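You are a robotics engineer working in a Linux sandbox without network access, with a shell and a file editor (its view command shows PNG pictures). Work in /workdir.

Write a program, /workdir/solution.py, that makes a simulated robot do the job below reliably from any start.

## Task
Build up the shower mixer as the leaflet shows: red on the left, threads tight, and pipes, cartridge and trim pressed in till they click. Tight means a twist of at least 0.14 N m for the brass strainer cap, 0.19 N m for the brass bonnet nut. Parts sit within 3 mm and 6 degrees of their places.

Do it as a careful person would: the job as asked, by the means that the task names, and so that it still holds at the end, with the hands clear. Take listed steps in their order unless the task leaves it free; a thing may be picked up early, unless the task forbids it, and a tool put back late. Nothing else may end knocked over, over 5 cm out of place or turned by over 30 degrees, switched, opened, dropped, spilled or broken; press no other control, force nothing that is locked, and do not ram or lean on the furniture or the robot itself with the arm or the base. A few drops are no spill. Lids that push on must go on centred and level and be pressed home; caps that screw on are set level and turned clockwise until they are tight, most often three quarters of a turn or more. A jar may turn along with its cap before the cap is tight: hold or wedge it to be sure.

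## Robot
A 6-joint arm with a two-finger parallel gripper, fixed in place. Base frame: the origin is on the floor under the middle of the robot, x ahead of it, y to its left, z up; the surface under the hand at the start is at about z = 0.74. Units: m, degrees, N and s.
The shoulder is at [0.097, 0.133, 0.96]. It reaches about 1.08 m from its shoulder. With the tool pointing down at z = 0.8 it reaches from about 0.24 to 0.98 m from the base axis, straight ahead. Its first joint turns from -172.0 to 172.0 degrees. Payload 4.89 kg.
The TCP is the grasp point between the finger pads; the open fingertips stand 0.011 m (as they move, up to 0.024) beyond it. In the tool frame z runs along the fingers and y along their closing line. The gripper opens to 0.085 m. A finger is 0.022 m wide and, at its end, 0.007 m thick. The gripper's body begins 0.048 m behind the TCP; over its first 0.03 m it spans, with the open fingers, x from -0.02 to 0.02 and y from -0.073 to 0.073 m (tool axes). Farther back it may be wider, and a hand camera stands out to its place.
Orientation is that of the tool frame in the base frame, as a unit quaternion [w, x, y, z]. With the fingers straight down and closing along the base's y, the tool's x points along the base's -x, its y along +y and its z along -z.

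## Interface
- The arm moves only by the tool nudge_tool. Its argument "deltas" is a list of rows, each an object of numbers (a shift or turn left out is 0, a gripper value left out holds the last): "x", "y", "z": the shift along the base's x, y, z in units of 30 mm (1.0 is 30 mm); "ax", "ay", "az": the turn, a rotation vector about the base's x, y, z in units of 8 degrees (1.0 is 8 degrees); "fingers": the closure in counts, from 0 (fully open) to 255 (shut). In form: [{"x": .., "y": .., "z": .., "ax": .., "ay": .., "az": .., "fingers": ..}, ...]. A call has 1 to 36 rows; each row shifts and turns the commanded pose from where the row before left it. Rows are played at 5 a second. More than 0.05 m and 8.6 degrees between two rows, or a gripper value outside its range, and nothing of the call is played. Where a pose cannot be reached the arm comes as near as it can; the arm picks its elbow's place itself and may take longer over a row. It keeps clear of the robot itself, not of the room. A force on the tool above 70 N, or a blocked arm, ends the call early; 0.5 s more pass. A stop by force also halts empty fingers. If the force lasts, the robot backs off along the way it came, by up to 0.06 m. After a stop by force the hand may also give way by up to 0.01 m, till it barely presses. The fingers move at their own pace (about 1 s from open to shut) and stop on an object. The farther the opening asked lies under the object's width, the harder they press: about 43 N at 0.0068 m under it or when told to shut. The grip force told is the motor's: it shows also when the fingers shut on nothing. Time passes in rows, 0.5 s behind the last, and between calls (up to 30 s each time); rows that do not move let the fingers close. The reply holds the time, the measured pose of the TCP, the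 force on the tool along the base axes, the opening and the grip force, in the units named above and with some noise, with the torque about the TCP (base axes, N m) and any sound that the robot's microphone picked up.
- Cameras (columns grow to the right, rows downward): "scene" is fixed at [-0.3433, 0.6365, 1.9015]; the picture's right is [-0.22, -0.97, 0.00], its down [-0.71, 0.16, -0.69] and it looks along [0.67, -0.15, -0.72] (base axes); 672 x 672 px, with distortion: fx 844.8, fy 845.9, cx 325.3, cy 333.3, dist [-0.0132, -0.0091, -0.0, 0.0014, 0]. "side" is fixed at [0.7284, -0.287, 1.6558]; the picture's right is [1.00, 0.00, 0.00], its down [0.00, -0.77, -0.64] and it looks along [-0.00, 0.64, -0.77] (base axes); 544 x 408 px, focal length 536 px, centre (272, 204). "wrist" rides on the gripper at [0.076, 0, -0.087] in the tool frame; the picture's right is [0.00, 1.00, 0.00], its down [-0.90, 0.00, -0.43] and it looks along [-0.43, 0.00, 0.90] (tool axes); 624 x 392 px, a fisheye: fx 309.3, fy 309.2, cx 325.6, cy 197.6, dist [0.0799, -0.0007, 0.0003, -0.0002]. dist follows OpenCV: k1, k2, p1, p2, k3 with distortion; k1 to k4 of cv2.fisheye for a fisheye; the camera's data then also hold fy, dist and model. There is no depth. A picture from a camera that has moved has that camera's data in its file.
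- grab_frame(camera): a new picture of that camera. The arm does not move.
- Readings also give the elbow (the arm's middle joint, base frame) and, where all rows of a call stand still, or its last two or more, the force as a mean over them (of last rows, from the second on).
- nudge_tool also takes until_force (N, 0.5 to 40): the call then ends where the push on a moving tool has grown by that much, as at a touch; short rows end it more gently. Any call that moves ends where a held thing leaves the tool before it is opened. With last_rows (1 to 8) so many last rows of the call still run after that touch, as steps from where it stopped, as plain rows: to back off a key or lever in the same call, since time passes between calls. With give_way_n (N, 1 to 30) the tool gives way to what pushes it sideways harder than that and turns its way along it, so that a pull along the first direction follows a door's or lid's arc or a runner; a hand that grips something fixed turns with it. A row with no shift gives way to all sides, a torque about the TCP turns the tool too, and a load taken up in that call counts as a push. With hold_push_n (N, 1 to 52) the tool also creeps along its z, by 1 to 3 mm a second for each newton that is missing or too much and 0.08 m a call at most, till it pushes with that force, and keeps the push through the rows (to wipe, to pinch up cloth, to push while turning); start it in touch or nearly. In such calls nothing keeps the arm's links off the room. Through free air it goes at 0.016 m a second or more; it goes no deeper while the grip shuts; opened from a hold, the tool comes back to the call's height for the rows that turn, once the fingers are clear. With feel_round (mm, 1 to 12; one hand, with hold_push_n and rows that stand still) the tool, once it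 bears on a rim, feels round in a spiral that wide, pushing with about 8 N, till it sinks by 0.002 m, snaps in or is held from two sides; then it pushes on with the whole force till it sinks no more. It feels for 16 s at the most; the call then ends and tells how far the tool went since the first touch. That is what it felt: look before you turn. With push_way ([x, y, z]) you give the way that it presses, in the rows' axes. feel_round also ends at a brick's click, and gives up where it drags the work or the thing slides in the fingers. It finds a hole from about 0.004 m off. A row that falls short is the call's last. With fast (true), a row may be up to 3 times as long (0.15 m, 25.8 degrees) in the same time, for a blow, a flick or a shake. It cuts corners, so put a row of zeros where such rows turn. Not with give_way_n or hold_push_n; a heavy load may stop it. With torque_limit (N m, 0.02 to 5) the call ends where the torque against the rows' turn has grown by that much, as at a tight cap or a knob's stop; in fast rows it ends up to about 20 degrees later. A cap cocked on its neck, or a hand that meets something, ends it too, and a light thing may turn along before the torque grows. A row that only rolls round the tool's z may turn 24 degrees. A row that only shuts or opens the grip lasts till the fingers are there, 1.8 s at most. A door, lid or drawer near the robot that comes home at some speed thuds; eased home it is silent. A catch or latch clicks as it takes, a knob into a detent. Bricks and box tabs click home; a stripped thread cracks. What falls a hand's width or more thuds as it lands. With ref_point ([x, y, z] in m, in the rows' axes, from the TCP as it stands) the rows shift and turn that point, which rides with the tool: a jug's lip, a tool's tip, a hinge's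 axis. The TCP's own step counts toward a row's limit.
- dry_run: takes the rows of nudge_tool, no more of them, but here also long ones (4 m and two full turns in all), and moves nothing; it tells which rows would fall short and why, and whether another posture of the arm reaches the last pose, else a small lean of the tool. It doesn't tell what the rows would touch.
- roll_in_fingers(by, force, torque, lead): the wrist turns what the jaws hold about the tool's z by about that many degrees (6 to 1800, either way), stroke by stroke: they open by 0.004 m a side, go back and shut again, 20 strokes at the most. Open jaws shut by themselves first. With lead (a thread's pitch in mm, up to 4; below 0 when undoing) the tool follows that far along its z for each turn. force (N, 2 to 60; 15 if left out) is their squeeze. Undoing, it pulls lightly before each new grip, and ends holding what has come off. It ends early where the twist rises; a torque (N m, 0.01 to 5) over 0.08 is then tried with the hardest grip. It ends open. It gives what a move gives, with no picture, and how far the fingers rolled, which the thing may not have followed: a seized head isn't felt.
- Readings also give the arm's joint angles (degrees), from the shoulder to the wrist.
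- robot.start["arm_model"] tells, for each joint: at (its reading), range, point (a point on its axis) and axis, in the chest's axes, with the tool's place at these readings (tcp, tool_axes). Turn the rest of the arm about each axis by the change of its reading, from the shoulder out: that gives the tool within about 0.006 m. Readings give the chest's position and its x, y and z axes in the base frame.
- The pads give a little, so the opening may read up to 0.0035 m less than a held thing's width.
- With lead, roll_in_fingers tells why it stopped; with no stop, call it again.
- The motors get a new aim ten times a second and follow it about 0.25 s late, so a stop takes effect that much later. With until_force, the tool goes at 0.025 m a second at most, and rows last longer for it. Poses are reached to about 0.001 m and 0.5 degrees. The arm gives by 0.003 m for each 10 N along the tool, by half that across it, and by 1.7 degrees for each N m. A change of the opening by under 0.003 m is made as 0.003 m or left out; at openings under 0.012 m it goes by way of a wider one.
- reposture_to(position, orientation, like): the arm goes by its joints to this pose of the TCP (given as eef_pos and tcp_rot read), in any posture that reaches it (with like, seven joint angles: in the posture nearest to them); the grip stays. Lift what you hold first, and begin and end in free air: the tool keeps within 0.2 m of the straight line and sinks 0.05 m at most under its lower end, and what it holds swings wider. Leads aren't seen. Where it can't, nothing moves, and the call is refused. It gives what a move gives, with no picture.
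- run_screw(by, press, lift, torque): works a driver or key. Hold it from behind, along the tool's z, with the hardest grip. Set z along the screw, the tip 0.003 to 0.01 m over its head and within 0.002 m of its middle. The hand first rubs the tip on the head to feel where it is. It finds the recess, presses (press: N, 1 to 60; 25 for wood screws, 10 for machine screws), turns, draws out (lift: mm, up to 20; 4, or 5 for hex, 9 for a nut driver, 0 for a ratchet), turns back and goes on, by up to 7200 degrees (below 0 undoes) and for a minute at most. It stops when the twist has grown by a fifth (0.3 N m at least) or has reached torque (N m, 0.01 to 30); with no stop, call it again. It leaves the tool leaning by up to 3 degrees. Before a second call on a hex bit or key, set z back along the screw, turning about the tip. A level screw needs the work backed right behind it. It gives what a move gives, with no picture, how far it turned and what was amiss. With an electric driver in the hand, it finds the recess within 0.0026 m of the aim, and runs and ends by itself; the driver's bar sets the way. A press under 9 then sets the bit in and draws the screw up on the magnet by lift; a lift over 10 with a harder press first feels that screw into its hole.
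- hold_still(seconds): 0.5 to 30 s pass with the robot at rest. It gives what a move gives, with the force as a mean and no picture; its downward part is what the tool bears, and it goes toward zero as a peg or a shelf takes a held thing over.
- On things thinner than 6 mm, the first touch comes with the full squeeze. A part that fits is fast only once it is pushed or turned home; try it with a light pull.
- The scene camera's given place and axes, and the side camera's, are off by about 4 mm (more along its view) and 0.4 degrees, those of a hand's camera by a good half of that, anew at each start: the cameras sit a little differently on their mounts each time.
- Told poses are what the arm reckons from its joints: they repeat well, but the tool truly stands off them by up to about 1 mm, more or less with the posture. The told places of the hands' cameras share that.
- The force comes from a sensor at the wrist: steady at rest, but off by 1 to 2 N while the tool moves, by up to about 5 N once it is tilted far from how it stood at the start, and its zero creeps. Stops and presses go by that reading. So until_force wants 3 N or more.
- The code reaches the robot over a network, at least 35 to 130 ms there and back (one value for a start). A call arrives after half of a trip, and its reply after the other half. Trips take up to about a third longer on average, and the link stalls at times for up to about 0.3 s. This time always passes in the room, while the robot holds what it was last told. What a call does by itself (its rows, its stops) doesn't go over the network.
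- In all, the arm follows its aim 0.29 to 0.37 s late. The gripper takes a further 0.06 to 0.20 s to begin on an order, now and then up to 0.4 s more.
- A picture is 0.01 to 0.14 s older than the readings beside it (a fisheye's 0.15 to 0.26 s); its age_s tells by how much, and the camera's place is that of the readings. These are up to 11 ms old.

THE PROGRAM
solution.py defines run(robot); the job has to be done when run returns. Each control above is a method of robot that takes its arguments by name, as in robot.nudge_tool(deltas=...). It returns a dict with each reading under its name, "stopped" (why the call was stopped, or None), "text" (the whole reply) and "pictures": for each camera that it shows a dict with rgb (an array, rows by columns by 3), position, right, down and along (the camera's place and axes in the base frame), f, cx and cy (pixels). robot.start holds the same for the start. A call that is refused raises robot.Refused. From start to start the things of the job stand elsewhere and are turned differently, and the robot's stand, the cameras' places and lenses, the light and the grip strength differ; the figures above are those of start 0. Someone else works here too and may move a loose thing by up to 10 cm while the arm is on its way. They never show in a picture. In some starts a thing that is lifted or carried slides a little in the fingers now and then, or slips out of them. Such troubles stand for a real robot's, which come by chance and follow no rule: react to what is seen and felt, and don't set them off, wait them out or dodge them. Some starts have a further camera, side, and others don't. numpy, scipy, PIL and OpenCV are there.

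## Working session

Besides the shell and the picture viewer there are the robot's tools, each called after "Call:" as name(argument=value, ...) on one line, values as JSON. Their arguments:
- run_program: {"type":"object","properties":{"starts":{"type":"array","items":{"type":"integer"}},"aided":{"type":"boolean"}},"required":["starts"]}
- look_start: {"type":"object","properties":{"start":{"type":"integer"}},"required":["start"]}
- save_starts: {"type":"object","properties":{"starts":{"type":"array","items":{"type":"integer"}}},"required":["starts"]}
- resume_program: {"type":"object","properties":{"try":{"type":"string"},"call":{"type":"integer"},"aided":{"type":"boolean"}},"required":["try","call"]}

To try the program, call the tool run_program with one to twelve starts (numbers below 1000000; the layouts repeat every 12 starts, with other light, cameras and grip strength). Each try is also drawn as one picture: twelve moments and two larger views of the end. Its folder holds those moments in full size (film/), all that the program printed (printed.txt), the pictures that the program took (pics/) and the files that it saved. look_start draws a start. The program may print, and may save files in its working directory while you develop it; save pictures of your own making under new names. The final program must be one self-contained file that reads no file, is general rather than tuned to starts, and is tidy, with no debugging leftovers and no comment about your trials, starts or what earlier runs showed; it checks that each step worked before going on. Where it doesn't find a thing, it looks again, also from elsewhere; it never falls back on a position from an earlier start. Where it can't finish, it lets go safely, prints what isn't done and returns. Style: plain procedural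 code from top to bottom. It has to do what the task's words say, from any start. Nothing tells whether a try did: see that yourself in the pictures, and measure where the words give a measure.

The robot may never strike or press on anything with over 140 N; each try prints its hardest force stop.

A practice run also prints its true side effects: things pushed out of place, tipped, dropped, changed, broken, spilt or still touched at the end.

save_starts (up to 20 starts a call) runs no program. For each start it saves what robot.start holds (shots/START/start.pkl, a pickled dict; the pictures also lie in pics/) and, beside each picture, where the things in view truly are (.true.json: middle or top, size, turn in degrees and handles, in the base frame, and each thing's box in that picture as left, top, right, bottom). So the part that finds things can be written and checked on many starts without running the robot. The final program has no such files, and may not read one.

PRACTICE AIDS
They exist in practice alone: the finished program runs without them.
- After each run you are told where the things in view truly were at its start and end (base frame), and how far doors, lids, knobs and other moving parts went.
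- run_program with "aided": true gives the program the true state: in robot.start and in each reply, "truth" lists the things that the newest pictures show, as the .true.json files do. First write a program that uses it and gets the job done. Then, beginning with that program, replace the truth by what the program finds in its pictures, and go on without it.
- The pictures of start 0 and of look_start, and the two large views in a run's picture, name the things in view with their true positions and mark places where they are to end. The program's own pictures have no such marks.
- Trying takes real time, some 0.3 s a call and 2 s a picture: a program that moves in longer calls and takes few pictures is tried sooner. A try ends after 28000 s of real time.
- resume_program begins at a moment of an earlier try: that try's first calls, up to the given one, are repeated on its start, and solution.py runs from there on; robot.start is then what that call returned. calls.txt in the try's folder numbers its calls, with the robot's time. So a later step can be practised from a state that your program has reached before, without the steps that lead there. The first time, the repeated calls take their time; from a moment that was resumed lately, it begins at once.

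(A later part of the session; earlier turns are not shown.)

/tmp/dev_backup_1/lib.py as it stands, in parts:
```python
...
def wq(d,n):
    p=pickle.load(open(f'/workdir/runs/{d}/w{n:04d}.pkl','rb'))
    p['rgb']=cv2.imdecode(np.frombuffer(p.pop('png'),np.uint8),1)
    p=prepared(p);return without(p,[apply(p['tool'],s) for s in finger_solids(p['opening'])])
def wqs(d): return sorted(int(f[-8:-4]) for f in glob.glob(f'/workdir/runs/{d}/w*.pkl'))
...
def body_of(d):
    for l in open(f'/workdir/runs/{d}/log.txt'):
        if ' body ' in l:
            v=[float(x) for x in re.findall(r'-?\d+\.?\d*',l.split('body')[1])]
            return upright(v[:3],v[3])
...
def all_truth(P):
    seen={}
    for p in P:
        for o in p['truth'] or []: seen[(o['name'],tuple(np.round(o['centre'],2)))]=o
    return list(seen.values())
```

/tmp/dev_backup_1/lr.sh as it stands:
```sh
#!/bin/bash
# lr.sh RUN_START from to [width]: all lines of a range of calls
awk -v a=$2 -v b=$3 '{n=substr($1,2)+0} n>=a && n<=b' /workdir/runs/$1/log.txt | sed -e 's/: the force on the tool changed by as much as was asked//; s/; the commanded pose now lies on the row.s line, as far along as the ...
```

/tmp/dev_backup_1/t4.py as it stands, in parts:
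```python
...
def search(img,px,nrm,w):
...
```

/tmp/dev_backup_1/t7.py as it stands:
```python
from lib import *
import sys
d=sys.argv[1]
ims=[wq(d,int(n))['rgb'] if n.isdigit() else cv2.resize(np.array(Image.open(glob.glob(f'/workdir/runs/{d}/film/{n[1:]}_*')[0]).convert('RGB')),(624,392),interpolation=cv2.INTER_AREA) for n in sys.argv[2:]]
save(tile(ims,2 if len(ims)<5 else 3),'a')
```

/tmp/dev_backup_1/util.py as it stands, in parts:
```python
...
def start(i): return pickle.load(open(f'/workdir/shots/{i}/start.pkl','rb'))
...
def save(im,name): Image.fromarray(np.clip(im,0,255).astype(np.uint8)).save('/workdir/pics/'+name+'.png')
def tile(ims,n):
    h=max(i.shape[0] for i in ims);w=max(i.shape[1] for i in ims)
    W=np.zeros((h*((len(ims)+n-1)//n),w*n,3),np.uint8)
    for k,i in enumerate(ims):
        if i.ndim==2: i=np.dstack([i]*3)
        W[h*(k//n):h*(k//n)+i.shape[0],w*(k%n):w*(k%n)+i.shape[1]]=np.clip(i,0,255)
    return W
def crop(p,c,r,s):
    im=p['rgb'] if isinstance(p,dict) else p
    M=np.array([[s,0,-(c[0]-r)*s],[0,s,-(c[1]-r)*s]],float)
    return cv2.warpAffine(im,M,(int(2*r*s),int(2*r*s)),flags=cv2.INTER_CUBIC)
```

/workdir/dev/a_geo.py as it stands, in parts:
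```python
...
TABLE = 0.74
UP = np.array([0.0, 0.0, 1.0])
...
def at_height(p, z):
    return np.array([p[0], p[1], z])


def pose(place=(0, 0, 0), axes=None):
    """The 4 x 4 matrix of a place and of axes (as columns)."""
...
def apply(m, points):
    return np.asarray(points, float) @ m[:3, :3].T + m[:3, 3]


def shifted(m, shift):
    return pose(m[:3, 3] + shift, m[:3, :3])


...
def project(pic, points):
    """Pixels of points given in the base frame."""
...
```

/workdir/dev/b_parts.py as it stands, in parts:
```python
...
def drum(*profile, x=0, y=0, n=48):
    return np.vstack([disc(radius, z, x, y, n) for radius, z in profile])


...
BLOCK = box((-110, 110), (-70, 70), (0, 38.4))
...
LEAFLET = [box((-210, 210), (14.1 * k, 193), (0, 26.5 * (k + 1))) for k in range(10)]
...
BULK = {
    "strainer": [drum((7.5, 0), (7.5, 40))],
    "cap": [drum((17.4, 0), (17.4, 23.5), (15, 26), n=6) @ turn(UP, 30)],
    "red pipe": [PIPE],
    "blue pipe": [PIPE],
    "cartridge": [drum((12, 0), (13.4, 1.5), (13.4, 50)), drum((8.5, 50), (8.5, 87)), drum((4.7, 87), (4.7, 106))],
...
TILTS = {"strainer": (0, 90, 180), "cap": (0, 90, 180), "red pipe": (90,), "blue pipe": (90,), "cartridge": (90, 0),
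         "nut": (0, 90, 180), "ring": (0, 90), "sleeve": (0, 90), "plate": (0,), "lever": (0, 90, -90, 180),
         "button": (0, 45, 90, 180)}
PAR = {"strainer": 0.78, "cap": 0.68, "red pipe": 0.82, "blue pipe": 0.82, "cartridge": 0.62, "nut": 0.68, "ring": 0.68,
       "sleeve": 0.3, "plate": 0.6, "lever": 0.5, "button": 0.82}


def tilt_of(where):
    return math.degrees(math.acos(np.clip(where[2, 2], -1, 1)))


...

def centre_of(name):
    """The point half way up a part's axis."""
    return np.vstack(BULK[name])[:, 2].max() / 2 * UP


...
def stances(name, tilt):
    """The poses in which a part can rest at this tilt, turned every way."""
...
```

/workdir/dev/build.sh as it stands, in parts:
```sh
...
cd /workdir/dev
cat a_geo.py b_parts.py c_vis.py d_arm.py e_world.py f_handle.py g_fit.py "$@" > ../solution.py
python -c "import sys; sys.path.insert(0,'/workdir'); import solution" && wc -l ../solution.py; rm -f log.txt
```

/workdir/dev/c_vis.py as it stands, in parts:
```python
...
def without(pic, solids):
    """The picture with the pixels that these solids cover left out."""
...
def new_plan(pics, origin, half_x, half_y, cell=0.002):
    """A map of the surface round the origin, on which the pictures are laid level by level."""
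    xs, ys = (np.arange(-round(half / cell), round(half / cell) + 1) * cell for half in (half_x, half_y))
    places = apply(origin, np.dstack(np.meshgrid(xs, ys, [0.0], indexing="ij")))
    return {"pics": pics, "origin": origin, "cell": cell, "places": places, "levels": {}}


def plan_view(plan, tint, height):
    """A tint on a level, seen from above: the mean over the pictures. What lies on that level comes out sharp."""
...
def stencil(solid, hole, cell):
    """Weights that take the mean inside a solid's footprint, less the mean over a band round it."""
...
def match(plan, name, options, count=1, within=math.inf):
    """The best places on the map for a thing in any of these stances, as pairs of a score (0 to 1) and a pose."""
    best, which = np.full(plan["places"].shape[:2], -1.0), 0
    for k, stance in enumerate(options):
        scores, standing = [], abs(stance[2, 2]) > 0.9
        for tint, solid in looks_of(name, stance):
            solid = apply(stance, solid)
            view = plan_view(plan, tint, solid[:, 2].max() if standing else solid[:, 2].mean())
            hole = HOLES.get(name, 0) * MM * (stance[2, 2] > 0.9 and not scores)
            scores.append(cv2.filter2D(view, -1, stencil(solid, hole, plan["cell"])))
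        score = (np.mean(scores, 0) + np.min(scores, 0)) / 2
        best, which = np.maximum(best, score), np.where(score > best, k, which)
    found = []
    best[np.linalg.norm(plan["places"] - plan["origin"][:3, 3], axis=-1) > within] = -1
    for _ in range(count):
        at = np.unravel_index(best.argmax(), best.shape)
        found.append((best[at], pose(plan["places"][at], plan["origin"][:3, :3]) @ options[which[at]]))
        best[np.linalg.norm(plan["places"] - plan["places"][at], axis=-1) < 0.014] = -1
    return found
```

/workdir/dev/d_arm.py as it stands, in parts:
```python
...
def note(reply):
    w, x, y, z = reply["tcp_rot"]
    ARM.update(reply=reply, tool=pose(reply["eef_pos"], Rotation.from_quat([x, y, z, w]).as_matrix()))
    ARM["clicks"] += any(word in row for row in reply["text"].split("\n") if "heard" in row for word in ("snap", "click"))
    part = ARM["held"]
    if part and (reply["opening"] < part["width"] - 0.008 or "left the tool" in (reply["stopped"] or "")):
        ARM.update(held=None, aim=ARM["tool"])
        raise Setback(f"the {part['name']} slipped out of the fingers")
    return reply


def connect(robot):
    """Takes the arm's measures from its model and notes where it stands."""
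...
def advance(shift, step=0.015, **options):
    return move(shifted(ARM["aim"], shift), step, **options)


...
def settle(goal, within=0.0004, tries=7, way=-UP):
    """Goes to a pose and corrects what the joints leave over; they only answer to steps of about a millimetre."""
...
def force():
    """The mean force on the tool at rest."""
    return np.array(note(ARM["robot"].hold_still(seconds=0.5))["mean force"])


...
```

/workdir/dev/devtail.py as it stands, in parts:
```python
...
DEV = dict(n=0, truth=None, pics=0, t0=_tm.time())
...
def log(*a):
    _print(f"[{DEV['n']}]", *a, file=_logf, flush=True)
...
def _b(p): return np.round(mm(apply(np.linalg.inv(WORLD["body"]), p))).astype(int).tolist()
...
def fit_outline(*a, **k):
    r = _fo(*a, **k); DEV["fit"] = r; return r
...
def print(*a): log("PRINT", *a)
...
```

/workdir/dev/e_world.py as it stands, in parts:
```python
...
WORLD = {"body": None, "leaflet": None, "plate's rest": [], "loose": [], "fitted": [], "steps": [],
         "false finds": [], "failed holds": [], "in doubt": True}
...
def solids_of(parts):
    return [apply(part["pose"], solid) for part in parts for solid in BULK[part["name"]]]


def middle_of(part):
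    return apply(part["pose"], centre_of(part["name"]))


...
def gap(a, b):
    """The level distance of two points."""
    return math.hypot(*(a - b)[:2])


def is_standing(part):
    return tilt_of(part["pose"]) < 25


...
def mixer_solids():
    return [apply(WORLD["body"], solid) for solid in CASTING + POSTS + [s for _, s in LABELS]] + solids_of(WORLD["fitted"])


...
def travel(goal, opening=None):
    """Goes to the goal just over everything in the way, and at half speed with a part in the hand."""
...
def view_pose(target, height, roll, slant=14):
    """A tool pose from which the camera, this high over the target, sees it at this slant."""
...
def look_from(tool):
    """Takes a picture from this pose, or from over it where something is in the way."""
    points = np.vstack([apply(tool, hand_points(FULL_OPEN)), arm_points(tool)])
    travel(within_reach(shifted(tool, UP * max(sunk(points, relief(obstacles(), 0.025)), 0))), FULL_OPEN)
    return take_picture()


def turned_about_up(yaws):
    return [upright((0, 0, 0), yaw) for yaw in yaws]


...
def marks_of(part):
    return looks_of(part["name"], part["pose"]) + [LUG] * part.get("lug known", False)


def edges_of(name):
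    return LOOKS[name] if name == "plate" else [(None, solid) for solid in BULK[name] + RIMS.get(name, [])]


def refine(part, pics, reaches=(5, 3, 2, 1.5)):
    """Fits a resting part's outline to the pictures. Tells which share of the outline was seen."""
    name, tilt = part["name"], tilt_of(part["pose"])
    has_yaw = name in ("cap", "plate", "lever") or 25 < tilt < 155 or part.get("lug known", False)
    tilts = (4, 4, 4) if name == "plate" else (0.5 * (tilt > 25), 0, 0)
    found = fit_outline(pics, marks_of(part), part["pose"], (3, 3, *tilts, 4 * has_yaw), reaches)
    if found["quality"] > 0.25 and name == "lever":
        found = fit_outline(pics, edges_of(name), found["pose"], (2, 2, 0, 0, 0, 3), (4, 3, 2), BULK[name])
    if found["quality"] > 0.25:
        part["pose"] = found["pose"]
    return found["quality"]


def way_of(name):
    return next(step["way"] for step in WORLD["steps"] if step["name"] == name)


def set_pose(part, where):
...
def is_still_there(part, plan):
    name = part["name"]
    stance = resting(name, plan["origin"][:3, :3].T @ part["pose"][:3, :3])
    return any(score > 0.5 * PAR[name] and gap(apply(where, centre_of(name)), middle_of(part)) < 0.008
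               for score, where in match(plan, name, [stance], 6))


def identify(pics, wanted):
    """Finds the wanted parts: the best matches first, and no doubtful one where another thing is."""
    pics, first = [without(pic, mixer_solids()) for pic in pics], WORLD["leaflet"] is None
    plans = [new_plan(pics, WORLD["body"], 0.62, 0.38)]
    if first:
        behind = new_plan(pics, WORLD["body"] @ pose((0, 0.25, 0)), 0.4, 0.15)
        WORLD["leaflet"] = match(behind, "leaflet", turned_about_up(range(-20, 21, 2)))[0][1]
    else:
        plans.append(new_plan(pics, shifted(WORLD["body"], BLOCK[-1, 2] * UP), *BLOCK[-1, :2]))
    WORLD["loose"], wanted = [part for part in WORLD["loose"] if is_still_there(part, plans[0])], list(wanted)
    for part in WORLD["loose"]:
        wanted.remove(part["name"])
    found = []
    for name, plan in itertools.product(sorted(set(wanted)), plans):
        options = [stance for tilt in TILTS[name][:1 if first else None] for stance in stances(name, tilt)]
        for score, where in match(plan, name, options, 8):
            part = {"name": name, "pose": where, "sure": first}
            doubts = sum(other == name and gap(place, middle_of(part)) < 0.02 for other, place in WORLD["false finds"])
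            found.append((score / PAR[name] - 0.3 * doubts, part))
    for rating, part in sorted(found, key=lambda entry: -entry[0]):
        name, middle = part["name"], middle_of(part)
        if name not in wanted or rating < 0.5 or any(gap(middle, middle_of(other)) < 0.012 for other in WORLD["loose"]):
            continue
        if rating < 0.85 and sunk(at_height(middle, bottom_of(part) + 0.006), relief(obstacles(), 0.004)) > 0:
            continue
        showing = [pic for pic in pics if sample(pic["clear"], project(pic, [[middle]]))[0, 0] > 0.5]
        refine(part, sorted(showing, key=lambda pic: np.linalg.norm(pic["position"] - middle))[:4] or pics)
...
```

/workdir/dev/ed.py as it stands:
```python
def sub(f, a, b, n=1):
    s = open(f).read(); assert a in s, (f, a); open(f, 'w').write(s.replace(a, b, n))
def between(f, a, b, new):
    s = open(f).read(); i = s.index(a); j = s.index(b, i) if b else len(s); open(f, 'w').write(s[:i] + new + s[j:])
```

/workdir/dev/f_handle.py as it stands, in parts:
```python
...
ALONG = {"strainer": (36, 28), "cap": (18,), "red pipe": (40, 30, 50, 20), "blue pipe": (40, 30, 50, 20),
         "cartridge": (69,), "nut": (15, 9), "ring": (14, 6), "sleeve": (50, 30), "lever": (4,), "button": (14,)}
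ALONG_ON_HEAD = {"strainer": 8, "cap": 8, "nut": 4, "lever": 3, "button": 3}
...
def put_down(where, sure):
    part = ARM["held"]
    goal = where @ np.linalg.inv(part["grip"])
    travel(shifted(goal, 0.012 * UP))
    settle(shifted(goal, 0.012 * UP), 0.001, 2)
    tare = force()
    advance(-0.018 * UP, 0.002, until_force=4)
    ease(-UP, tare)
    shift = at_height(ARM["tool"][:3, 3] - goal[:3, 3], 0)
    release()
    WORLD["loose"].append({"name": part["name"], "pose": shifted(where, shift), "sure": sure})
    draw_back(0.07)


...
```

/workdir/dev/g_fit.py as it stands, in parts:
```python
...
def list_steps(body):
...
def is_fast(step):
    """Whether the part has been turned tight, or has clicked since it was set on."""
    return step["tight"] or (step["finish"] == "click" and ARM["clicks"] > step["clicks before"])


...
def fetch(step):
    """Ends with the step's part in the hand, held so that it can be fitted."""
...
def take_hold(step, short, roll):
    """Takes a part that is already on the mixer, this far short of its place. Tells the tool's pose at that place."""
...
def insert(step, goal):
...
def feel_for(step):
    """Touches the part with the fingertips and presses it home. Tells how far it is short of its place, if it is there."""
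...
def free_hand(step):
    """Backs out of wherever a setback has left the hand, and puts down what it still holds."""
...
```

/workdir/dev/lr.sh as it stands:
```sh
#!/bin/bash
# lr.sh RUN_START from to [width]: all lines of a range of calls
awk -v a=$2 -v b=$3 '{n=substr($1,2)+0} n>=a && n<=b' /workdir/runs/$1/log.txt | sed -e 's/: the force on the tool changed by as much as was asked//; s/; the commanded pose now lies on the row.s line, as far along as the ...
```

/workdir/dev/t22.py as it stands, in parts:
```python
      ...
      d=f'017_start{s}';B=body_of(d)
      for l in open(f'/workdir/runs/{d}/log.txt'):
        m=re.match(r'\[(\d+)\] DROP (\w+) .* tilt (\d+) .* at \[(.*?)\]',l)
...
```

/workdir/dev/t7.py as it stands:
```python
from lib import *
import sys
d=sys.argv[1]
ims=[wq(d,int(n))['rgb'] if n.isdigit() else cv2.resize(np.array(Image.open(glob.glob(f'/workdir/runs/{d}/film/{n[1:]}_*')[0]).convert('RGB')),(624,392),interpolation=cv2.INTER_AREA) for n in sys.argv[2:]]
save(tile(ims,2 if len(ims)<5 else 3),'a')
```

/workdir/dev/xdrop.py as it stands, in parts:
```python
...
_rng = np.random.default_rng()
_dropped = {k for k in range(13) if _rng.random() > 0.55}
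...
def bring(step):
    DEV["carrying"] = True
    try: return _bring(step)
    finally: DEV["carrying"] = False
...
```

```bash
cd /workdir/dev; cat > t25.py <<'E'
# t25.py RUN name call : scores of the true place in the survey that ended at this call
from lib import *
import sys
class R: pass
r=R();r.start=start(0);connect(r)
def survey_pics(d,n): return [wq(d,k) for k in [k for k in wqs(d) if k<=n][-12:]]
if __name__=='__main__':
  for d,n in (('020_start45',419),('020_start47',507),('020_start48',465)):
    P=survey_pics(d,n);B=body_of(d);o=[o for o in all_truth(P) if o['name'].endswith('cartridge')][0]
    plan=new_plan(P,pose(at_height(o['centre'],TABLE)),0.1,0.1)
    for t,s in [('white',drum((13.4,0),(13.4,h))) for h in (10,25,40,50)]+[('grey',drum((8.5,0),(8.5,h))) for h in (70,87)]+[('brass',drum((4.7,0),(4.7,h))) for h in (92,98,106)]:
        sc=cv2.filter2D(plan_view(plan,t,s[:,2].max()),-1,stencil(s,0,0.002))
        print(t,round(s[:,2].max()*1000),round(float(sc[48:53,48:53].max()),2),end='; ')
    print()
  ims=[]
  for p in P:
    px=project(p,o['centre'])
    if 30<px[0]<590 and 30<px[1]<360: ims.append(crop(p,px,50,2.5))
  save(tile(ims[:8],4),'a')
E
python t25.py
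```

```text
white 10 0.46; white 25 0.4; white 40 0.35; white 50 0.36; grey 70 0.34; grey 87 0.25; brass 92 0.62; brass 98 0.57; brass 106 0.5; 
white 10 0.53; white 25 0.42; white 40 0.37; white 50 0.33; grey 70 0.35; grey 87 0.05; brass 92 0.62; brass 98 0.65; brass 106 0.65; 
white 10 0.44; white 25 0.4; white 40 0.28; white 50 0.24; grey 70 0.3; grey 87 0.04; brass 92 0.61; brass 98 0.69; brass 106 0.67; 
```

View /workdir/pics/a.png

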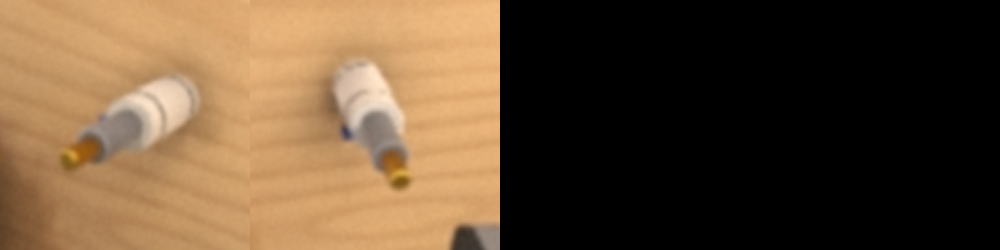

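```bash
cd /workdir/dev; python - <<'E'
from ed import *
sub('c_vis.py','''        scores, standing = [], abs(stance[2, 2]) > 0.9
''','''        scores = []
''')
sub('c_vis.py','''            view = plan_view(plan, tint, solid[:, 2].max() if standing else solid[:, 2].mean())
''','''            flat_top = abs(stance[2, 2]) > 0.9 and np.ptp(solid[:, 2]) < 0.032
            view = plan_view(plan, tint, solid[:, 2].max() if flat_top else solid[:, 2].mean())
''')
E
cat > t26.py <<'E'
# t26.py RUN.. : true and best false score of the dropped part in each survey after a slip
from t25 import *
for d in sys.argv[1:]:
    L=open(f'/workdir/runs/{d}/log.txt').read().split('\n');B=body_of(d)
    WORLD.update(body=B,leaflet=None,loose=[],fitted=[],steps=list_steps(B))
    identify(survey_pics(d,32),[s['name'] for s in WORLD['steps']]);loose0=WORLD['loose'];name=None;k=0
    for l in L:
        if ' FELT ' in l and 'None' not in l: k+=1
        m=re.search(r'the ([a-z ]+) slipped',l)
        if m: name=m.group(1).split(': the ')[-1]
        if 'SURVEY' in l and name:
            n=int(l[1:l.index(']')]);WORLD['fitted']=WORLD['steps'][:k];P=survey_pics(d,n);tr=all_truth(P)
            P=[without(p,mixer_solids()) for p in P];plan=new_plan(P,B,0.62,0.38)
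            known=[p for p in loose0 if is_still_there(p,plan)]
            P=[without(p,solids_of(known)+[apply(WORLD['leaflet'],s) for s in LEAFLET]) for p in P];plan=new_plan(P,B,0.62,0.38)
            res=match(plan,name,[s for t in TILTS[name] for s in stances(name,t)],4);out=[]
            for sc,w in res:
                c=apply(w,centre_of(name));o=min(tr,key=lambda o:gap(o['centre'],c));dd=gap(o['centre'],c)
                out.append(f"{sc:.2f}"+(f"({o['name'].split()[-1]} t{o['tilt']})" if dd<0.045 else str(apply(np.linalg.inv(B),c)[:2].round(2).tolist())))
            print(d[-2:],n,name,*out,flush=True);name=None
E
(python t26.py 020_start45 020_start46 020_start47 > /tmp/a.txt 2>&1 &  python t26.py 020_start48 020_start50 > /tmp/b.txt 2>&1; wait); cat /tmp/a.txt /tmp/b.txt
```

```text
45 119 cap 0.20(strainer t0) 0.16[-0.11, 0.03] 0.16[-0.12, 0.02] 0.12[-0.1, -0.06]
45 268 red pipe 0.93(pipe t90) 0.72(pipe t90) 0.71(pipe t90) 0.59(pipe t90)
45 419 cartridge 0.32(cartridge t0) 0.14(button t0) 0.12(cartridge t0) 0.11[0.61, -0.38]
46 92 strainer 0.78(strainer t90) 0.53(strainer t90) 0.35(strainer t90) 0.35(strainer t90)
46 144 strainer 0.78(strainer t90) 0.49(strainer t90) 0.36(strainer t90) 0.34(strainer t90)
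46 233 cap 0.73(cap t0) 0.33(cap t0) 0.27(cap t0) 0.23(cap t0)
46 332 cap 0.68(cap t0) 0.34(cap t0) 0.25(cap t0) 0.24(cap t0)
47 66 strainer 0.80(strainer t90) 0.49(strainer t90) 0.37(strainer t90) 0.35(strainer t90)
47 145 strainer 0.78(strainer t90) 0.52(strainer t90) 0.38(strainer t90) 0.36[0.57, -0.38]
47 292 cap 0.70(cap t0) 0.29(cap t0) 0.28(cap t0) 0.27(cap t0)
47 507 cartridge 0.41(cartridge t0) 0.13(cartridge t0) 0.10(cartridge t0) 0.09(cartridge t0)
48 70 strainer 0.79(strainer t90) 0.49(strainer t90) 0.36(strainer t90) 0.35[0.57, -0.38]
48 290 red pipe 0.87(pipe t90) 0.68(pipe t90) 0.68(pipe t90) 0.53(pipe t90)
48 364 blue pipe 0.82(pipe t90) 0.66(pipe t90) 0.66(pipe t90) 0.51(pipe t90)
48 465 cartridge 0.39(cartridge t0) 0.10(cartridge t0) 0.09(cartridge t0) 0.09[-0.29, 0.38]
50 88 strainer 0.75(strainer t90) 0.53(strainer t90) 0.36(strainer t90) 0.36[0.57, -0.38]
50 195 cap 0.23[-0.11, 0.03] 0.21(strainer t0) 0.21(cap t0) 0.17[-0.12, 0.01]
50 289 cap 0.67(cap t0) 0.32(cap t0) 0.31(cap t0) 0.31[-0.11, 0.03]
50 559 nut 0.24[-0.01, -0.07] 0.24[-0.11, 0.04] 0.21[-0.11, 0.03] 0.21[0.01, -0.07]
50 703 sleeve 0.52(sleeve t90) 0.40(sleeve t90) 0.40(sleeve t90) 0.30[0.61, -0.38]
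50 1159 plate 0.67(plate t0) 0.20(plate t0) 0.17(plate t0) 0.17(plate t0)
50 1257 lever 0.63(lever t180) 0.38(lever t180) 0.33(lever t180) 0.31(lever t180)
```

```bash
cd /workdir/dev; ./lr.sh 020_start50 1287 1293 220; ./lr.sh 020_start50 1327 1330 200; ./lr.sh 020_start50 938 940 200; ls ../runs/020_start50/w128[0-9]* ../runs/020_start50/w129[0-3]* | xargs -n1 basename | tr '\n' ' '; python t7.py 020_start50 1285 1289 1330 940
```

```text
[1287]    pic 1287
[1287] EXAM lever [339,-17,21] tilt 90 q 0.57 true-own [-0.8,0.9,-0.6] tilt 90
[1287] PICK lever [339,-17,21] tilt 14 roll 25
[1288]  n28 t 2561.7 [345.1,-13.4,94.5] F [-0.8,-0.7,1.2] Mz -0.01 op 52.6 0.0 q7 24.7
[1289]    pic 1289
[1289] refine lever q 0.43 moved 0.4mm 2.0deg true-own [1.8,-0.3,-0.1] tilt 90
[1290]  n2 t 2562.9 [345.1,-13.5,94.5] F [-0.8,-1.2,1.7] Mz -0.02 op 53.0 0.1 q7 26.7
[1291]  n3 t 2564.2 [345.8,-14.0,95.4] F [-0.7,-0.7,2.1] Mz -0.01 op 53.0 0.0 q7 26.3
[1292]  n3 t 2565.4 [345.6,-14.6,94.4] F [-0.8,-0.8,1.1] Mz 0.0 op 53.0 0.1 q7 26.1
[1293]  n14 until_force=7 t 2568.7 [334.5,-18.2,45.6] F [-0.7,-0.3,3.2] Mz 0.03 op 53.0 0.2 q7 26.6 stopped in row 14
[1293] PRINT Fitting the lever: the fingers met something on their way to the lever.
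[1327]    pic 1327
[1327] EXAM lever [339,-17,21] tilt 90 q 0.58 true-own [-1.4,-0.2,-0.6] tilt 90
[1327] PICK lever [339,-17,21] tilt 14 roll -155
[1328]  n36 t 2647.6 [345.1,-8.9,97.1] F [-0.2,-0.9,1.3] Mz -0.04 op 53.0 0.1 q7 -125.3
[1329]  n7 t 2649.6 [346.8,-11.0,95.6] F [-1.1,-1.5,1.5] Mz -0.04 op 53.0 0.1 q7 -155.4
[1330]    pic 1330
[1330] refine lever q 0.23 moved 0.0mm 0.0deg true-own [-0.8,1.3,-0.4] tilt 90
[1330] PRINT Fitting the lever: the lever is no longer where it was.
[938]    pic 938
[938] EXAM sleeve [164,-181,25] tilt 90 q 0.56 true-own [-0.9,0.3,0.0] tilt 90
[938] PICK sleeve [164,-181,25] tilt 40 roll -29
[939]  n30 t 1895.3 [145.5,-115.4,82.5] F [-0.8,0.5,3.0] Mz 0.05 op 61.2 0.1 q7 -27.5
[940]    pic 940
[940] refine sleeve q 0.20 moved 0.0mm 0.0deg true-own [0.7,-0.3,0.6] tilt 90
[940] PRINT Fitting the sleeve: the sleeve is no longer where it was.
w1281.pkl w1283.pkl w1285.pkl w1287.pkl w1289.pkl ls: cannot access '../runs/020_start50/w129[0-3]*': No such file or directory
```

View /workdir/pics/a.png

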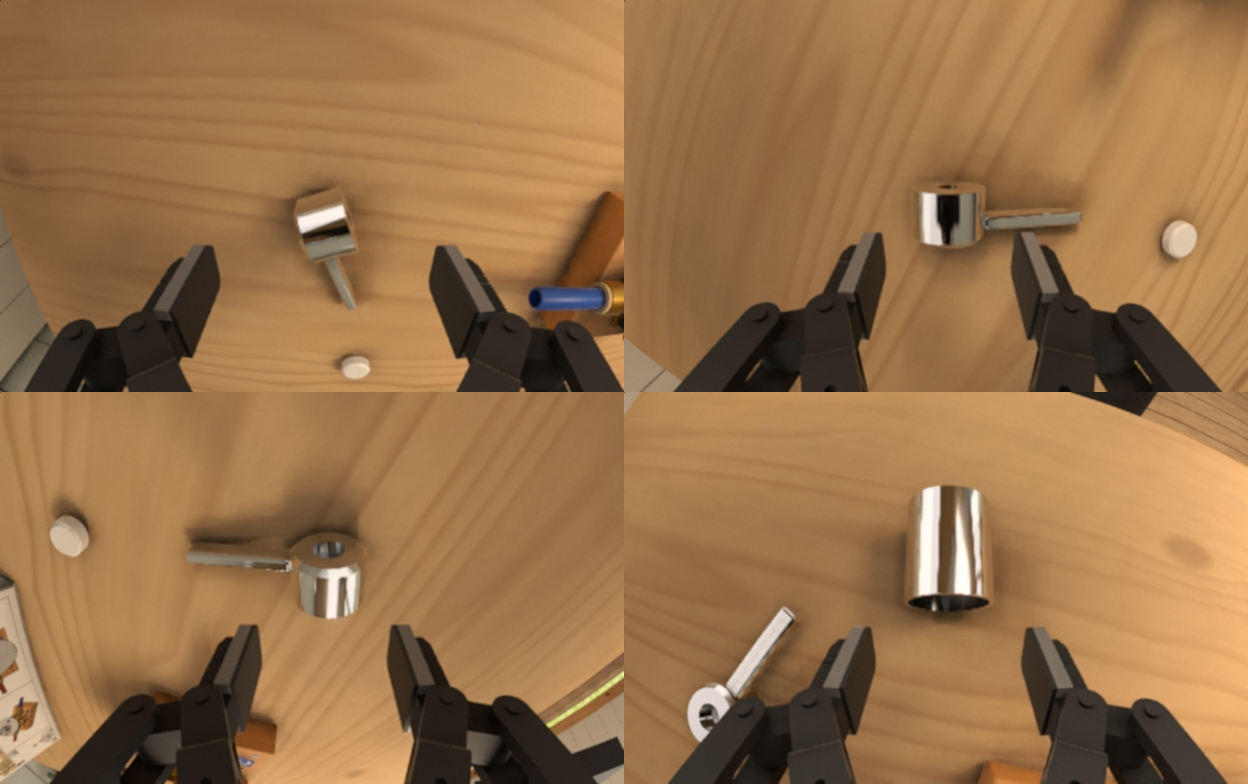

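```bash
cd /workdir/dev; python - <<'E'
from ed import *
between('b_parts.py','PAR = {','def tilt_of','''PAR = {"strainer": 0.78, "cap": 0.68, "red pipe": 0.82, "blue pipe": 0.82, "cartridge": 0.62, "nut": 0.68, "ring": 0.68,
       "sleeve": 0.3, "plate": 0.6, "lever": 0.5, "button": 0.82}
FALLEN_PAR = {"cartridge": 0.4, "sleeve": 0.52, "lever": 0.6}


''')
sub('b_parts.py','''def centre_of(''','''def par_of(name, where):
    return FALLEN_PAR.get(name, PAR[name]) if abs(tilt_of(where) - TILTS[name][0]) > 25 else PAR[name]


def centre_of(''')
between('e_world.py','def refine(','def way_of','''def refine(part, pics, reaches=(5, 3, 2, 1.5)):
    """Fits a resting part's outline to the pictures. Tells which share of the outline was seen."""
    name, tilt = part["name"], tilt_of(part["pose"])
    has_yaw = name in ("cap", "plate", "lever") or 25 < tilt < 155 or part.get("lug known", False)
    slack = (3, 3, *((4, 4, 4) if name == "plate" else (0.5 * (tilt > 25), 0, 0)), 4 * has_yaw)
    if name in ("sleeve", "lever") and not is_standing(part):
        found = fit_outline(pics, edges_of(name), part["pose"], slack, reaches, BULK[name])
    else:
        found = fit_outline(pics, marks_of(part), part["pose"], slack, reaches)
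        if found["quality"] > 0.25 and name == "lever":
            found = fit_outline(pics, edges_of(name), found["pose"], (2, 2, 0, 0, 0, 3), (4, 3, 2), BULK[name])
    if found["quality"] > 0.25:
        part["pose"] = found["pose"]
    return found["quality"]


''')
sub('e_world.py','score > 0.5 * PAR[name] and','score > 0.5 * par_of(name, stance) and')
between('e_world.py','    plans = [new_plan(pics, WORLD["body"], 0.62, 0.38)]','    for part in WORLD["loose"]:\n        wanted.remove','''    plans = [new_plan(pics, WORLD["body"], 0.62, 0.38)]
    WORLD["loose"], wanted = [part for part in WORLD["loose"] if is_still_there(part, plans[0])], list(wanted)
    if first:
        behind = new_plan(pics, WORLD["body"] @ pose((0, 0.25, 0)), 0.4, 0.15)
        WORLD["leaflet"] = match(behind, "leaflet", turned_about_up(range(-20, 21, 2)))[0][1]
    else:
        known = solids_of(WORLD["loose"]) + [apply(WORLD["leaflet"], solid) for solid in LEAFLET]
        pics = [without(pic, known) for pic in pics]
        plans = [new_plan(pics, WORLD["body"], 0.62, 0.38),
                 new_plan(pics, shifted(WORLD["body"], BLOCK[-1, 2] * UP), *BLOCK[-1, :2])]
''')
sub('e_world.py','score / PAR[name] - 0.3','score / par_of(name, where) - 0.3')
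sub('f_handle.py','"lever": (4,)','"lever": (-3,)')
sub('d_arm.py','part["width"] - 0.008 or','part["width"] - 0.006 or')
sub('f_handle.py','''    travel(shifted(goal, 0.012 * UP))
    settle(shifted(goal, 0.012 * UP), 0.001, 2)
    tare = force()
    advance(-0.018 * UP, 0.002, until_force=4)''','''    travel(shifted(goal, 0.02 * UP))
    settle(shifted(goal, 0.02 * UP), 0.001, 2)
    tare = force()
    advance(-0.026 * UP, 0.002, until_force=4)''')
E
cat > xover.py <<'E'

# data on drops over the mixer
OVER = True
_dropped.clear()
_tries = {}
def fit(step):
    k = len(WORLD["fitted"]); upset = False
    for _ in range(8):
        try:
            if upset: free_hand(step)
            upset = False
            short = feel_for(step) if step["entered"] else None
            if short is None:
                step["entered"] = False
                fetch(step)
                _tries[k] = _tries.get(k, 0) + 1
                if _tries[k] <= 2 and step["name"] != "cartridge" or _tries[k] == 1 and _rng.random() < 0.3: _dropped.discard(k)
                else: _dropped.add(k)
                insert(step, bring(step))
            elif short < 0.0025 and (is_fast(step) or step["finish"] in ("rest", "press")): return True
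            else: insert(step, take_hold(step, short, -150 if step["finish"] == "screw" else 0))
        except Setback as e:
            print(step["name"], e); upset = True
            if "cannot get" in str(e) or "nowhere" in str(e): break
            if "slipped" in str(e):
                free_hand(step); upset = False
                look_from(view_pose(WORLD["body"][:3, 3], 0.4, 0))
                own = lambda o: o["name"].endswith(step["name"].split()[-1]) and (" " not in step["name"] or o["name"].startswith(step["name"].split()[0]))
                near = [(o, _b(np.array(o["centre"]))) for o in DEV["truth"] if own(o)]
                near = [(o, p) for o, p in near if not any(np.linalg.norm(o["centre"] - middle_of(f)) < 0.004 for f in WORLD["fitted"] + WORLD["loose"])]
                log("LANDED", step["name"], [(p, o["tilt"]) for o, p in near])
                if any(abs(p[0]) < 135 and abs(p[1]) < 95 and p[2] > 40 for o, p in near):
                    for side in range(-135, 181, 45): look_from(view_pose(WORLD["body"][:3, 3] + 0.07 * UP, 0.22, np.clip(side, -160, 160), 30))
                    break
    log("SKIPPED", step["name"])
    WORLD["loose"] = [p for p in WORLD["loose"] if p["sure"]]; WORLD["in doubt"] = False
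    if upset: free_hand(step)
    return step["name"] not in ("cartridge", "nut", "plate", "lever")
E
./build.sh devtail.py xdrop.py xover.py
```

```text
1548 ../solution.py
```

Call:
run_program(starts=[51,52,53,54,55,56,57,58], aided=true)

```text
start 51: the program ran to its end; ended at 2571 s after 1270 calls; force stops 0; side effects: none; picture: runs/021_start51/film.png
truly, at the start (base frame, m): inlet strainer middle [0.26, 0.744, 0.76], turned -57.0 degrees; inlet strainer middle [0.616, 0.606, 0.76], turned 131.0 degrees; red limit ring middle [0.712, 0.228, 0.746], turned -165.0 degrees; chrome sleeve middle [0.774, 0.474, 0.77], turned 119.0 degrees; red supply pipe middle [0.347, 0.708, 0.748], turned -101.0 degrees; brass strainer cap middle [0.387, 0.448, 0.753], turned 135.0 degrees; blue supply pipe middle [0.615, 0.443, 0.748], turned -171.0 degrees; brass strainer cap middle [0.67, 0.501, 0.753], turned -180.0 degrees; valve cartridge middle [0.153, 0.682, 0.753], turned 117.0 degrees; brass bonnet nut middle [0.552, 0.289, 0.749], turned 169.0 degrees; chrome trim plate middle [0.306, 0.986, 0.759], turned -65.0 degrees; shower lever middle [0.519, 0.147, 0.755], turned -1.0 degrees; white lever button middle [0.541, 0.631, 0.748], turned 21.0 degrees
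truly, at the end (base frame, m): inlet strainer middle [0.42, 0.584, 0.812], turned -77.0 degrees; inlet strainer middle [0.55, 0.579, 0.748], turned 63.0 degrees; red limit ring middle [0.467, 0.538, 0.856], turned -119.0 degrees; chrome sleeve middle [1.001, 0.533, 0.765], turned 93.0 degrees; red supply pipe middle [0.361, 0.643, 0.796], turned -141.0 degrees; brass strainer cap middle [0.573, 0.236, 0.756], turned 176.0 degrees; blue supply pipe middle [0.572, 0.432, 0.796], turned 170.0 degrees; brass strainer cap middle [0.426, 0.625, 0.794], turned 151.0 degrees; valve cartridge middle [0.468, 0.539, 0.845], turned -46.0 degrees; brass bonnet nut middle [0.467, 0.537, 0.841], turned -68.0 degrees; chrome trim plate middle [0.275, 0.556, 0.771], turned -24.0 degrees; shower lever middle [0.519, 0.147, 0.755], turned -1.0 degrees; white lever button middle [0.541, 0.631, 0.748], turned 21.0 degrees

start 52: the program ran to its end; ended at 1992 s after 1109 calls; force stops 0; side effects: none; picture: runs/021_start52/film.png
truly, at the start (base frame, m): inlet strainer middle [0.364, 0.478, 0.76], turned 13.0 degrees; inlet strainer middle [0.676, 0.616, 0.76], turned 165.0 degrees; red limit ring middle [0.74, 0.324, 0.746], turned 8.0 degrees; chrome sleeve middle [0.501, 0.422, 0.77], turned 54.0 degrees; red supply pipe middle [0.406, 0.787, 0.748], turned -132.0 degrees; brass strainer cap middle [0.434, 0.673, 0.753], turned -47.0 degrees; blue supply pipe middle [0.712, 0.517, 0.748], turned -131.0 degrees; brass strainer cap middle [0.855, 0.274, 0.753], turned -71.0 degrees; valve cartridge middle [0.159, 0.701, 0.753], turned -146.0 degrees; brass bonnet nut middle [0.628, 0.35, 0.749], turned -72.0 degrees; chrome trim plate middle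 [0.398, 0.965, 0.757], turned -92.0 degrees; shower lever middle [0.821, 0.41, 0.755], turned -9.0 degrees; white lever button middle [0.599, 0.683, 0.748], turned -59.0 degrees
truly, at the end (base frame, m): inlet strainer middle [0.491, 0.584, 0.812], turned -47.0 degrees; inlet strainer middle [0.585, 0.491, 0.812], turned -158.0 degrees; red limit ring middle [0.74, 0.324, 0.746], turned 8.0 degrees; chrome sleeve middle [0.501, 0.422, 0.77], turned 54.0 degrees; red supply pipe middle [0.432, 0.643, 0.796], turned -139.0 degrees; brass strainer cap middle [0.438, 0.641, 0.756], turned -50.0 degrees; blue supply pipe middle [0.643, 0.432, 0.796], turned 45.0 degrees; brass strainer cap middle [0.443, 0.563, 0.791], turned 32.0 degrees; valve cartridge middle [0.539, 0.538, 0.851], turned -33.0 degrees; brass bonnet nut middle [0.628, 0.35, 0.749], turned -72.0 degrees; chrome trim plate middle [0.398, 0.965, 0.757], turned -92.0 degrees; shower lever middle [0.821, 0.41, 0.755], turned -9.0 degrees; white lever button middle [0.599, 0.683, 0.748], turned -59.0 degrees; leaflet middle [0.781, 0.782, 0.873], turned -45.0 degrees

start 53: the program ran to its end; ended at 1810 s after 956 calls; force stops 0; side effects: none; picture: runs/021_start53/film.png
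truly, at the start (base frame, m): inlet strainer middle [0.316, 0.504, 0.76], turned -96.0 degrees; inlet strainer middle [0.5, 0.354, 0.76], turned -18.0 degrees; red limit ring middle [0.593, 0.352, 0.746], turned -144.0 degrees; chrome sleeve middle [0.908, 0.258, 0.77], turned 15.0 degrees; red supply pipe middle [0.298, 0.725, 0.748], turned -138.0 degrees; brass strainer cap middle [0.194, 0.684, 0.753], turned 10.0 degrees; blue supply pipe middle [0.708, 0.361, 0.748], turned -166.0 degrees; brass strainer cap middle [0.659, 0.443, 0.753], turned 4.0 degrees; valve cartridge middle [0.271, 0.542, 0.753], turned 144.0 degrees; brass bonnet nut middle [0.734, 0.475, 0.749], turned -136.0 degrees; chrome trim plate middle [0.264, 0.885, 0.757], turned 176.0 degrees; shower lever middle [0.779, 0.262, 0.755], turned -51.0 degrees; white lever button middle [0.491, 0.22, 0.748], turned 32.0 degrees
truly, at the end (base frame, m): inlet strainer middle [0.524, 0.423, 0.786], turned -179.0 degrees; inlet strainer middle [0.455, 0.549, 0.812], turned -81.0 degrees; red limit ring middle [0.593, 0.352, 0.746], turned -144.0 degrees; chrome sleeve middle [0.908, 0.258, 0.77], turned 15.0 degrees; red supply pipe middle [0.397, 0.608, 0.796], turned 45.0 degrees; brass strainer cap middle [0.459, 0.515, 0.813], turned 110.0 degrees; blue supply pipe middle [0.608, 0.397, 0.796], turned 50.0 degrees; brass strainer cap middle [0.472, 0.58, 0.794], turned -10.0 degrees; valve cartridge middle [0.503, 0.503, 0.845], turned -41.0 degrees; brass bonnet nut middle [0.502, 0.502, 0.847], turned -7.0 degrees; chrome trim plate middle [0.264, 0.885, 0.757], turned 176.0 degrees; shower lever middle [0.779, 0.262, 0.755], turned -51.0 degrees; white lever button middle [0.491,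 0.22, 0.748], turned 32.0 degrees

start 54: the program ran to its end; ended at 1032 s after 513 calls; force stops 0; side effects: none; picture: runs/021_start54/film.png
truly, at the start (base frame, m): inlet strainer middle [0.316, 0.566, 0.76], turned 151.0 degrees; inlet strainer middle [0.591, 0.215, 0.76], turned 114.0 degrees; red limit ring middle [0.758, 0.541, 0.746], turned -63.0 degrees; chrome sleeve middle [0.801, 0.471, 0.77], turned -128.0 degrees; red supply pipe middle [0.482, 0.635, 0.748], turned -142.0 degrees; brass strainer cap middle [0.688, 0.608, 0.753], turned 50.0 degrees; blue supply pipe middle [0.773, 0.299, 0.748], turned -128.0 degrees; brass strainer cap middle [0.743, 0.061, 0.753], turned -122.0 degrees; valve cartridge middle [0.261, 0.659, 0.753], turned 94.0 degrees; brass bonnet nut middle [0.643, 0.169, 0.749], turned 67.0 degrees; chrome trim plate middle [0.45, 0.916, 0.759], turned 80.0 degrees; shower lever middle [0.951, 0.363, 0.755], turned 17.0 degrees; white lever button middle [0.64, 0.658, 0.748], turned -167.0 degrees
truly, at the end (base frame, m): inlet strainer middle [0.628, 0.416, 0.788], turned -110.0 degrees; inlet strainer middle [0.563, 0.452, 0.788], turned 138.0 degrees; red limit ring middle [0.758, 0.541, 0.746], turned -63.0 degrees; chrome sleeve middle [0.801, 0.471, 0.77], turned -128.0 degrees; red supply pipe middle [0.503, 0.572, 0.796], turned 48.0 degrees; brass strainer cap middle [0.64, 0.574, 0.756], turned -147.0 degrees; blue supply pipe middle [0.714, 0.361, 0.796], turned 47.0 degrees; brass strainer cap middle [0.561, 0.513, 0.825], turned 75.0 degrees; valve cartridge middle [0.609, 0.468, 0.845], turned -48.0 degrees; brass bonnet nut middle [0.628, 0.36, 0.787], turned -139.0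 degrees; chrome trim plate middle [0.45, 0.916, 0.759], turned 80.0 degrees; shower lever middle [0.951, 0.363, 0.755], turned 17.0 degrees; white lever button middle [0.64, 0.658, 0.748], turned -167.0 degrees; leaflet middle [0.848, 0.706, 0.873], turned -45.0 degrees

start 55: the program ran to its end; ended at 2057 s after 1004 calls; force stops 0; side effects: wj bonnet on the floor; picture: runs/021_start55/film.png
truly, at the start (base frame, m): inlet strainer middle [0.073, 0.633, 0.76], turned 39.0 degrees; inlet strainer middle [0.305, 0.833, 0.76], turned 51.0 degrees; red limit ring middle [0.113, 0.923, 0.746], turned -144.0 degrees; chrome sleeve middle [0.127, 0.664, 0.77], turned 179.0 degrees; red supply pipe middle [-0.037, 0.755, 0.748], turned 96.0 degrees; brass strainer cap middle [0.105, 0.522, 0.753], turned 170.0 degrees; blue supply pipe middle [0.391, 0.8, 0.748], turned -95.0 degrees; brass strainer cap middle [0.238, 0.639, 0.753], turned 123.0 degrees; valve cartridge middle [-0.179, 0.605, 0.753], turned -62.0 degrees; brass bonnet nut middle [0.674, 0.706, 0.749], turned 26.0 degrees; chrome trim plate middle [-0.045, 0.845, 0.763], turned -151.0 degrees; shower lever middle [0.428, 0.904, 0.755], turned -173.0 degrees; white lever button middle [0.185, 0.93, 0.748], turned 87.0 degrees
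truly, at the end (base frame, m): inlet strainer middle [0.084, 0.76, 0.812], turned 168.0 degrees; inlet strainer middle [0.193, 0.73, 0.788], turned 47.0 degrees; red limit ring middle [0.113, 0.923, 0.746], turned -144.0 degrees; chrome sleeve middle [0.127, 0.664, 0.77], turned 179.0 degrees; red supply pipe middle [0.001, 0.76, 0.796], turned 90.0 degrees; brass strainer cap middle [0.091, 0.694, 0.791], turned -93.0 degrees; blue supply pipe middle [0.299, 0.76, 0.796], turned -91.0 degrees; brass strainer cap middle [0.228, 0.658, 0.753], turned -158.0 degrees; valve cartridge middle [0.15, 0.762, 0.845], turned -3.0 degrees; brass bonnet nut middle [1.406, -1.709, 0.022], turned -61.0 degrees; chrome trim plate middle [-0.012, 0.541, 0.75], turned -159.0 degrees; shower lever middle [0.428, 0.904, 0.755], turned -173.0 degrees; white lever button middle [0.185, 0.93, 0.748], turned 87.0 degrees

start 56: the program ran to its end; ended at 1616 s after 776 calls; force stops 0; side effects: wj bonnet on the floor; picture: runs/021_start56/film.png
truly, at the start (base frame, m): inlet strainer middle [0.503, 0.635, 0.76], turned -19.0 degrees; inlet strainer middle [0.387, 0.576, 0.76], turned 112.0 degrees; red limit ring middle [0.575, 0.6, 0.746], turned 31.0 degrees; chrome sleeve middle [0.721, 0.475, 0.77], turned 144.0 degrees; red supply pipe middle [0.403, 0.645, 0.748], turned -130.0 degrees; brass strainer cap middle [0.256, 0.83, 0.753], turned -89.0 degrees; blue supply pipe middle [0.659, 0.293, 0.748], turned -173.0 degrees; brass strainer cap middle [0.875, 0.47, 0.753], turned 75.0 degrees; valve cartridge middle [0.194, 0.591, 0.753], turned -159.0 degrees; brass bonnet nut middle [0.546, 0.225, 0.749], turned 118.0 degrees; chrome trim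 plate middle [0.401, 0.898, 0.761], turned 118.0 degrees; shower lever middle [0.886, 0.194, 0.755], turned 53.0 degrees; white lever button middle [0.469, 0.143, 0.748], turned -36.0 degrees
truly, at the end (base frame, m): inlet strainer middle [0.513, 0.612, 0.748], turned 42.0 degrees; inlet strainer middle [0.456, 0.549, 0.812], turned 41.0 degrees; red limit ring middle [0.575, 0.6, 0.746], turned 31.0 degrees; chrome sleeve middle [0.721, 0.475, 0.77], turned 144.0 degrees; red supply pipe middle [0.52, 0.789, 0.748], turned -137.0 degrees; brass strainer cap middle [0.455, 0.549, 0.825], turned 98.0 degrees; blue supply pipe middle [0.608, 0.397, 0.796], turned 53.0 degrees; brass strainer cap middle [0.549, 0.455, 0.83], turned -121.0 degrees; valve cartridge middle [0.504, 0.504, 0.845], turned -42.0 degrees; brass bonnet nut middle [7.718, 2.577, 0.022], turned 22.0 degrees; chrome trim plate middle [0.401, 0.898, 0.761], turned 118.0 degrees; shower lever middle [0.886, 0.194, 0.755], turned 53.0 degrees; white lever button middle [0.469, 0.143, 0.748], turned -36.0 degrees

start 57: the program ran to its end; ended at 2112 s after 1097 calls; force stops 0; side effects: none; picture: runs/021_start57/film.png
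truly, at the start (base frame, m): inlet strainer middle [0.615, 0.203, 0.76], turned 104.0 degrees; inlet strainer middle [0.998, 0.221, 0.76], turned 129.0 degrees; red limit ring middle [0.892, -0.011, 0.746], turned 172.0 degrees; chrome sleeve middle [0.674, 0.404, 0.77], turned -18.0 degrees; red supply pipe middle [0.554, 0.535, 0.748], turned -115.0 degrees; brass strainer cap middle [0.473, 0.229, 0.753], turned 128.0 degrees; blue supply pipe middle [0.797, 0.193, 0.748], turned -122.0 degrees; brass strainer cap middle [0.986, 0.088, 0.753], turned -3.0 degrees; valve cartridge middle [0.371, 0.368, 0.753], turned 173.0 degrees; brass bonnet nut middle [0.804, 0.01, 0.749], turned 55.0 degrees; chrome trim plate middle [0.54, 0.672, 0.762], turned 97.0 degrees; shower lever middle [0.839, 0.276, 0.755], turned -98.0 degrees; white lever button middle [0.704, 0.154, 0.748], turned -140.0 degrees
truly, at the end (base frame, m): inlet strainer middle [0.633, 0.335, 0.788], turned 26.0 degrees; inlet strainer middle [0.69, 0.243, 0.812], turned 165.0 degrees; red limit ring middle [0.892, -0.011, 0.746], turned 172.0 degrees; chrome sleeve middle [0.674, 0.404, 0.77], turned -18.0 degrees; red supply pipe middle [0.538, 0.396, 0.796], turned -158.0 degrees; brass strainer cap middle [0.597, 0.337, 0.825], turned 179.0 degrees; blue supply pipe middle [0.749, 0.185, 0.796], turned -135.0 degrees; brass strainer cap middle [0.69, 0.244, 0.825], turned 21.0 degrees; valve cartridge middle [0.645, 0.292, 0.845], turned -47.0 degrees; brass bonnet nut middle [0.651, 0.288, 0.884], turned -138.0 degrees; chrome trim plate middle [0.54, 0.672, 0.762], turned 97.0 degrees; shower lever middle [0.6, 0.035, 0.755], turned -114.0 degrees; white lever button middle [0.854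, 0.106, 0.748], turned 169.0 degrees; leaflet middle [0.938, 0.48, 0.873], turned -46.0 degrees

start 58: the program ran to its end; ended at 3111 s after 1550 calls; force stops 0; side effects: wj strainer0 on the floor; wj limit on the floor; wj sleeve was dropped, not set down; wj bonnet was dropped, not set down; picture: runs/021_start58/film.png
truly, at the start (base frame, m): inlet strainer middle [0.487, 0.729, 0.76], turned -93.0 degrees; inlet strainer middle [0.771, 0.419, 0.76], turned 102.0 degrees; red limit ring middle [0.796, 0.139, 0.746], turned -120.0 degrees; chrome sleeve middle [0.558, 0.599, 0.77], turned -51.0 degrees; red supply pipe middle [0.37, 0.666, 0.748], turned -124.0 degrees; brass strainer cap middle [0.232, 0.781, 0.753], turned 62.0 degrees; blue supply pipe middle [0.677, 0.415, 0.748], turned -140.0 degrees; brass strainer cap middle [0.667, 0.198, 0.753], turned -73.0 degrees; valve cartridge middle [0.221, 0.659, 0.753], turned -30.0 degrees; brass bonnet nut middle [0.325, 0.373, 0.749], turned -162.0 degrees; chrome trim plate middle [0.368, 0.918, 0.759], turned 70.0 degrees; shower lever middle [0.848, 0.295, 0.755], turned -127.0 degrees; white lever button middle [0.451, 0.411, 0.748], turned -163.0 degrees
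truly, at the end (base frame, m): inlet strainer middle [0.261, 0.058, 0.008], turned 16.0 degrees; inlet strainer middle [0.724, 0.46, 0.748], turned 151.0 degrees; red limit ring middle [-6.76, -3.108, 0.015], turned -161.0 degrees; chrome sleeve middle [0.502, 0.503, 0.845], turned -153.0 degrees; red supply pipe middle [0.396, 0.608, 0.796], turned 45.0 degrees; brass strainer cap middle [0.455, 0.549, 0.825], turned -165.0 degrees; blue supply pipe middle [0.607, 0.397, 0.796], turned -136.0 degrees; brass strainer cap middle [0.549, 0.456, 0.825], turned 10.0 degrees; valve cartridge middle [0.503, 0.504, 0.845], turned -49.0 degrees; brass bonnet nut middle [0.502, 0.502, 0.841], turned 12.0 degrees; chrome trim plate middle [0.505, 0.499, 0.879], turned -45.0 degrees; shower lever middle [0.848, 0.295, 0.755], turned -127.0 degrees; white lever button middle [0.122, -0.13, 0.054], turned -55.0 degrees; leaflet middle [0.748, 0.667, 0.873], turned -45.0 degrees; trim plate rest middle [0.391, 0.865, 0.746], turned -25.0 degrees
```

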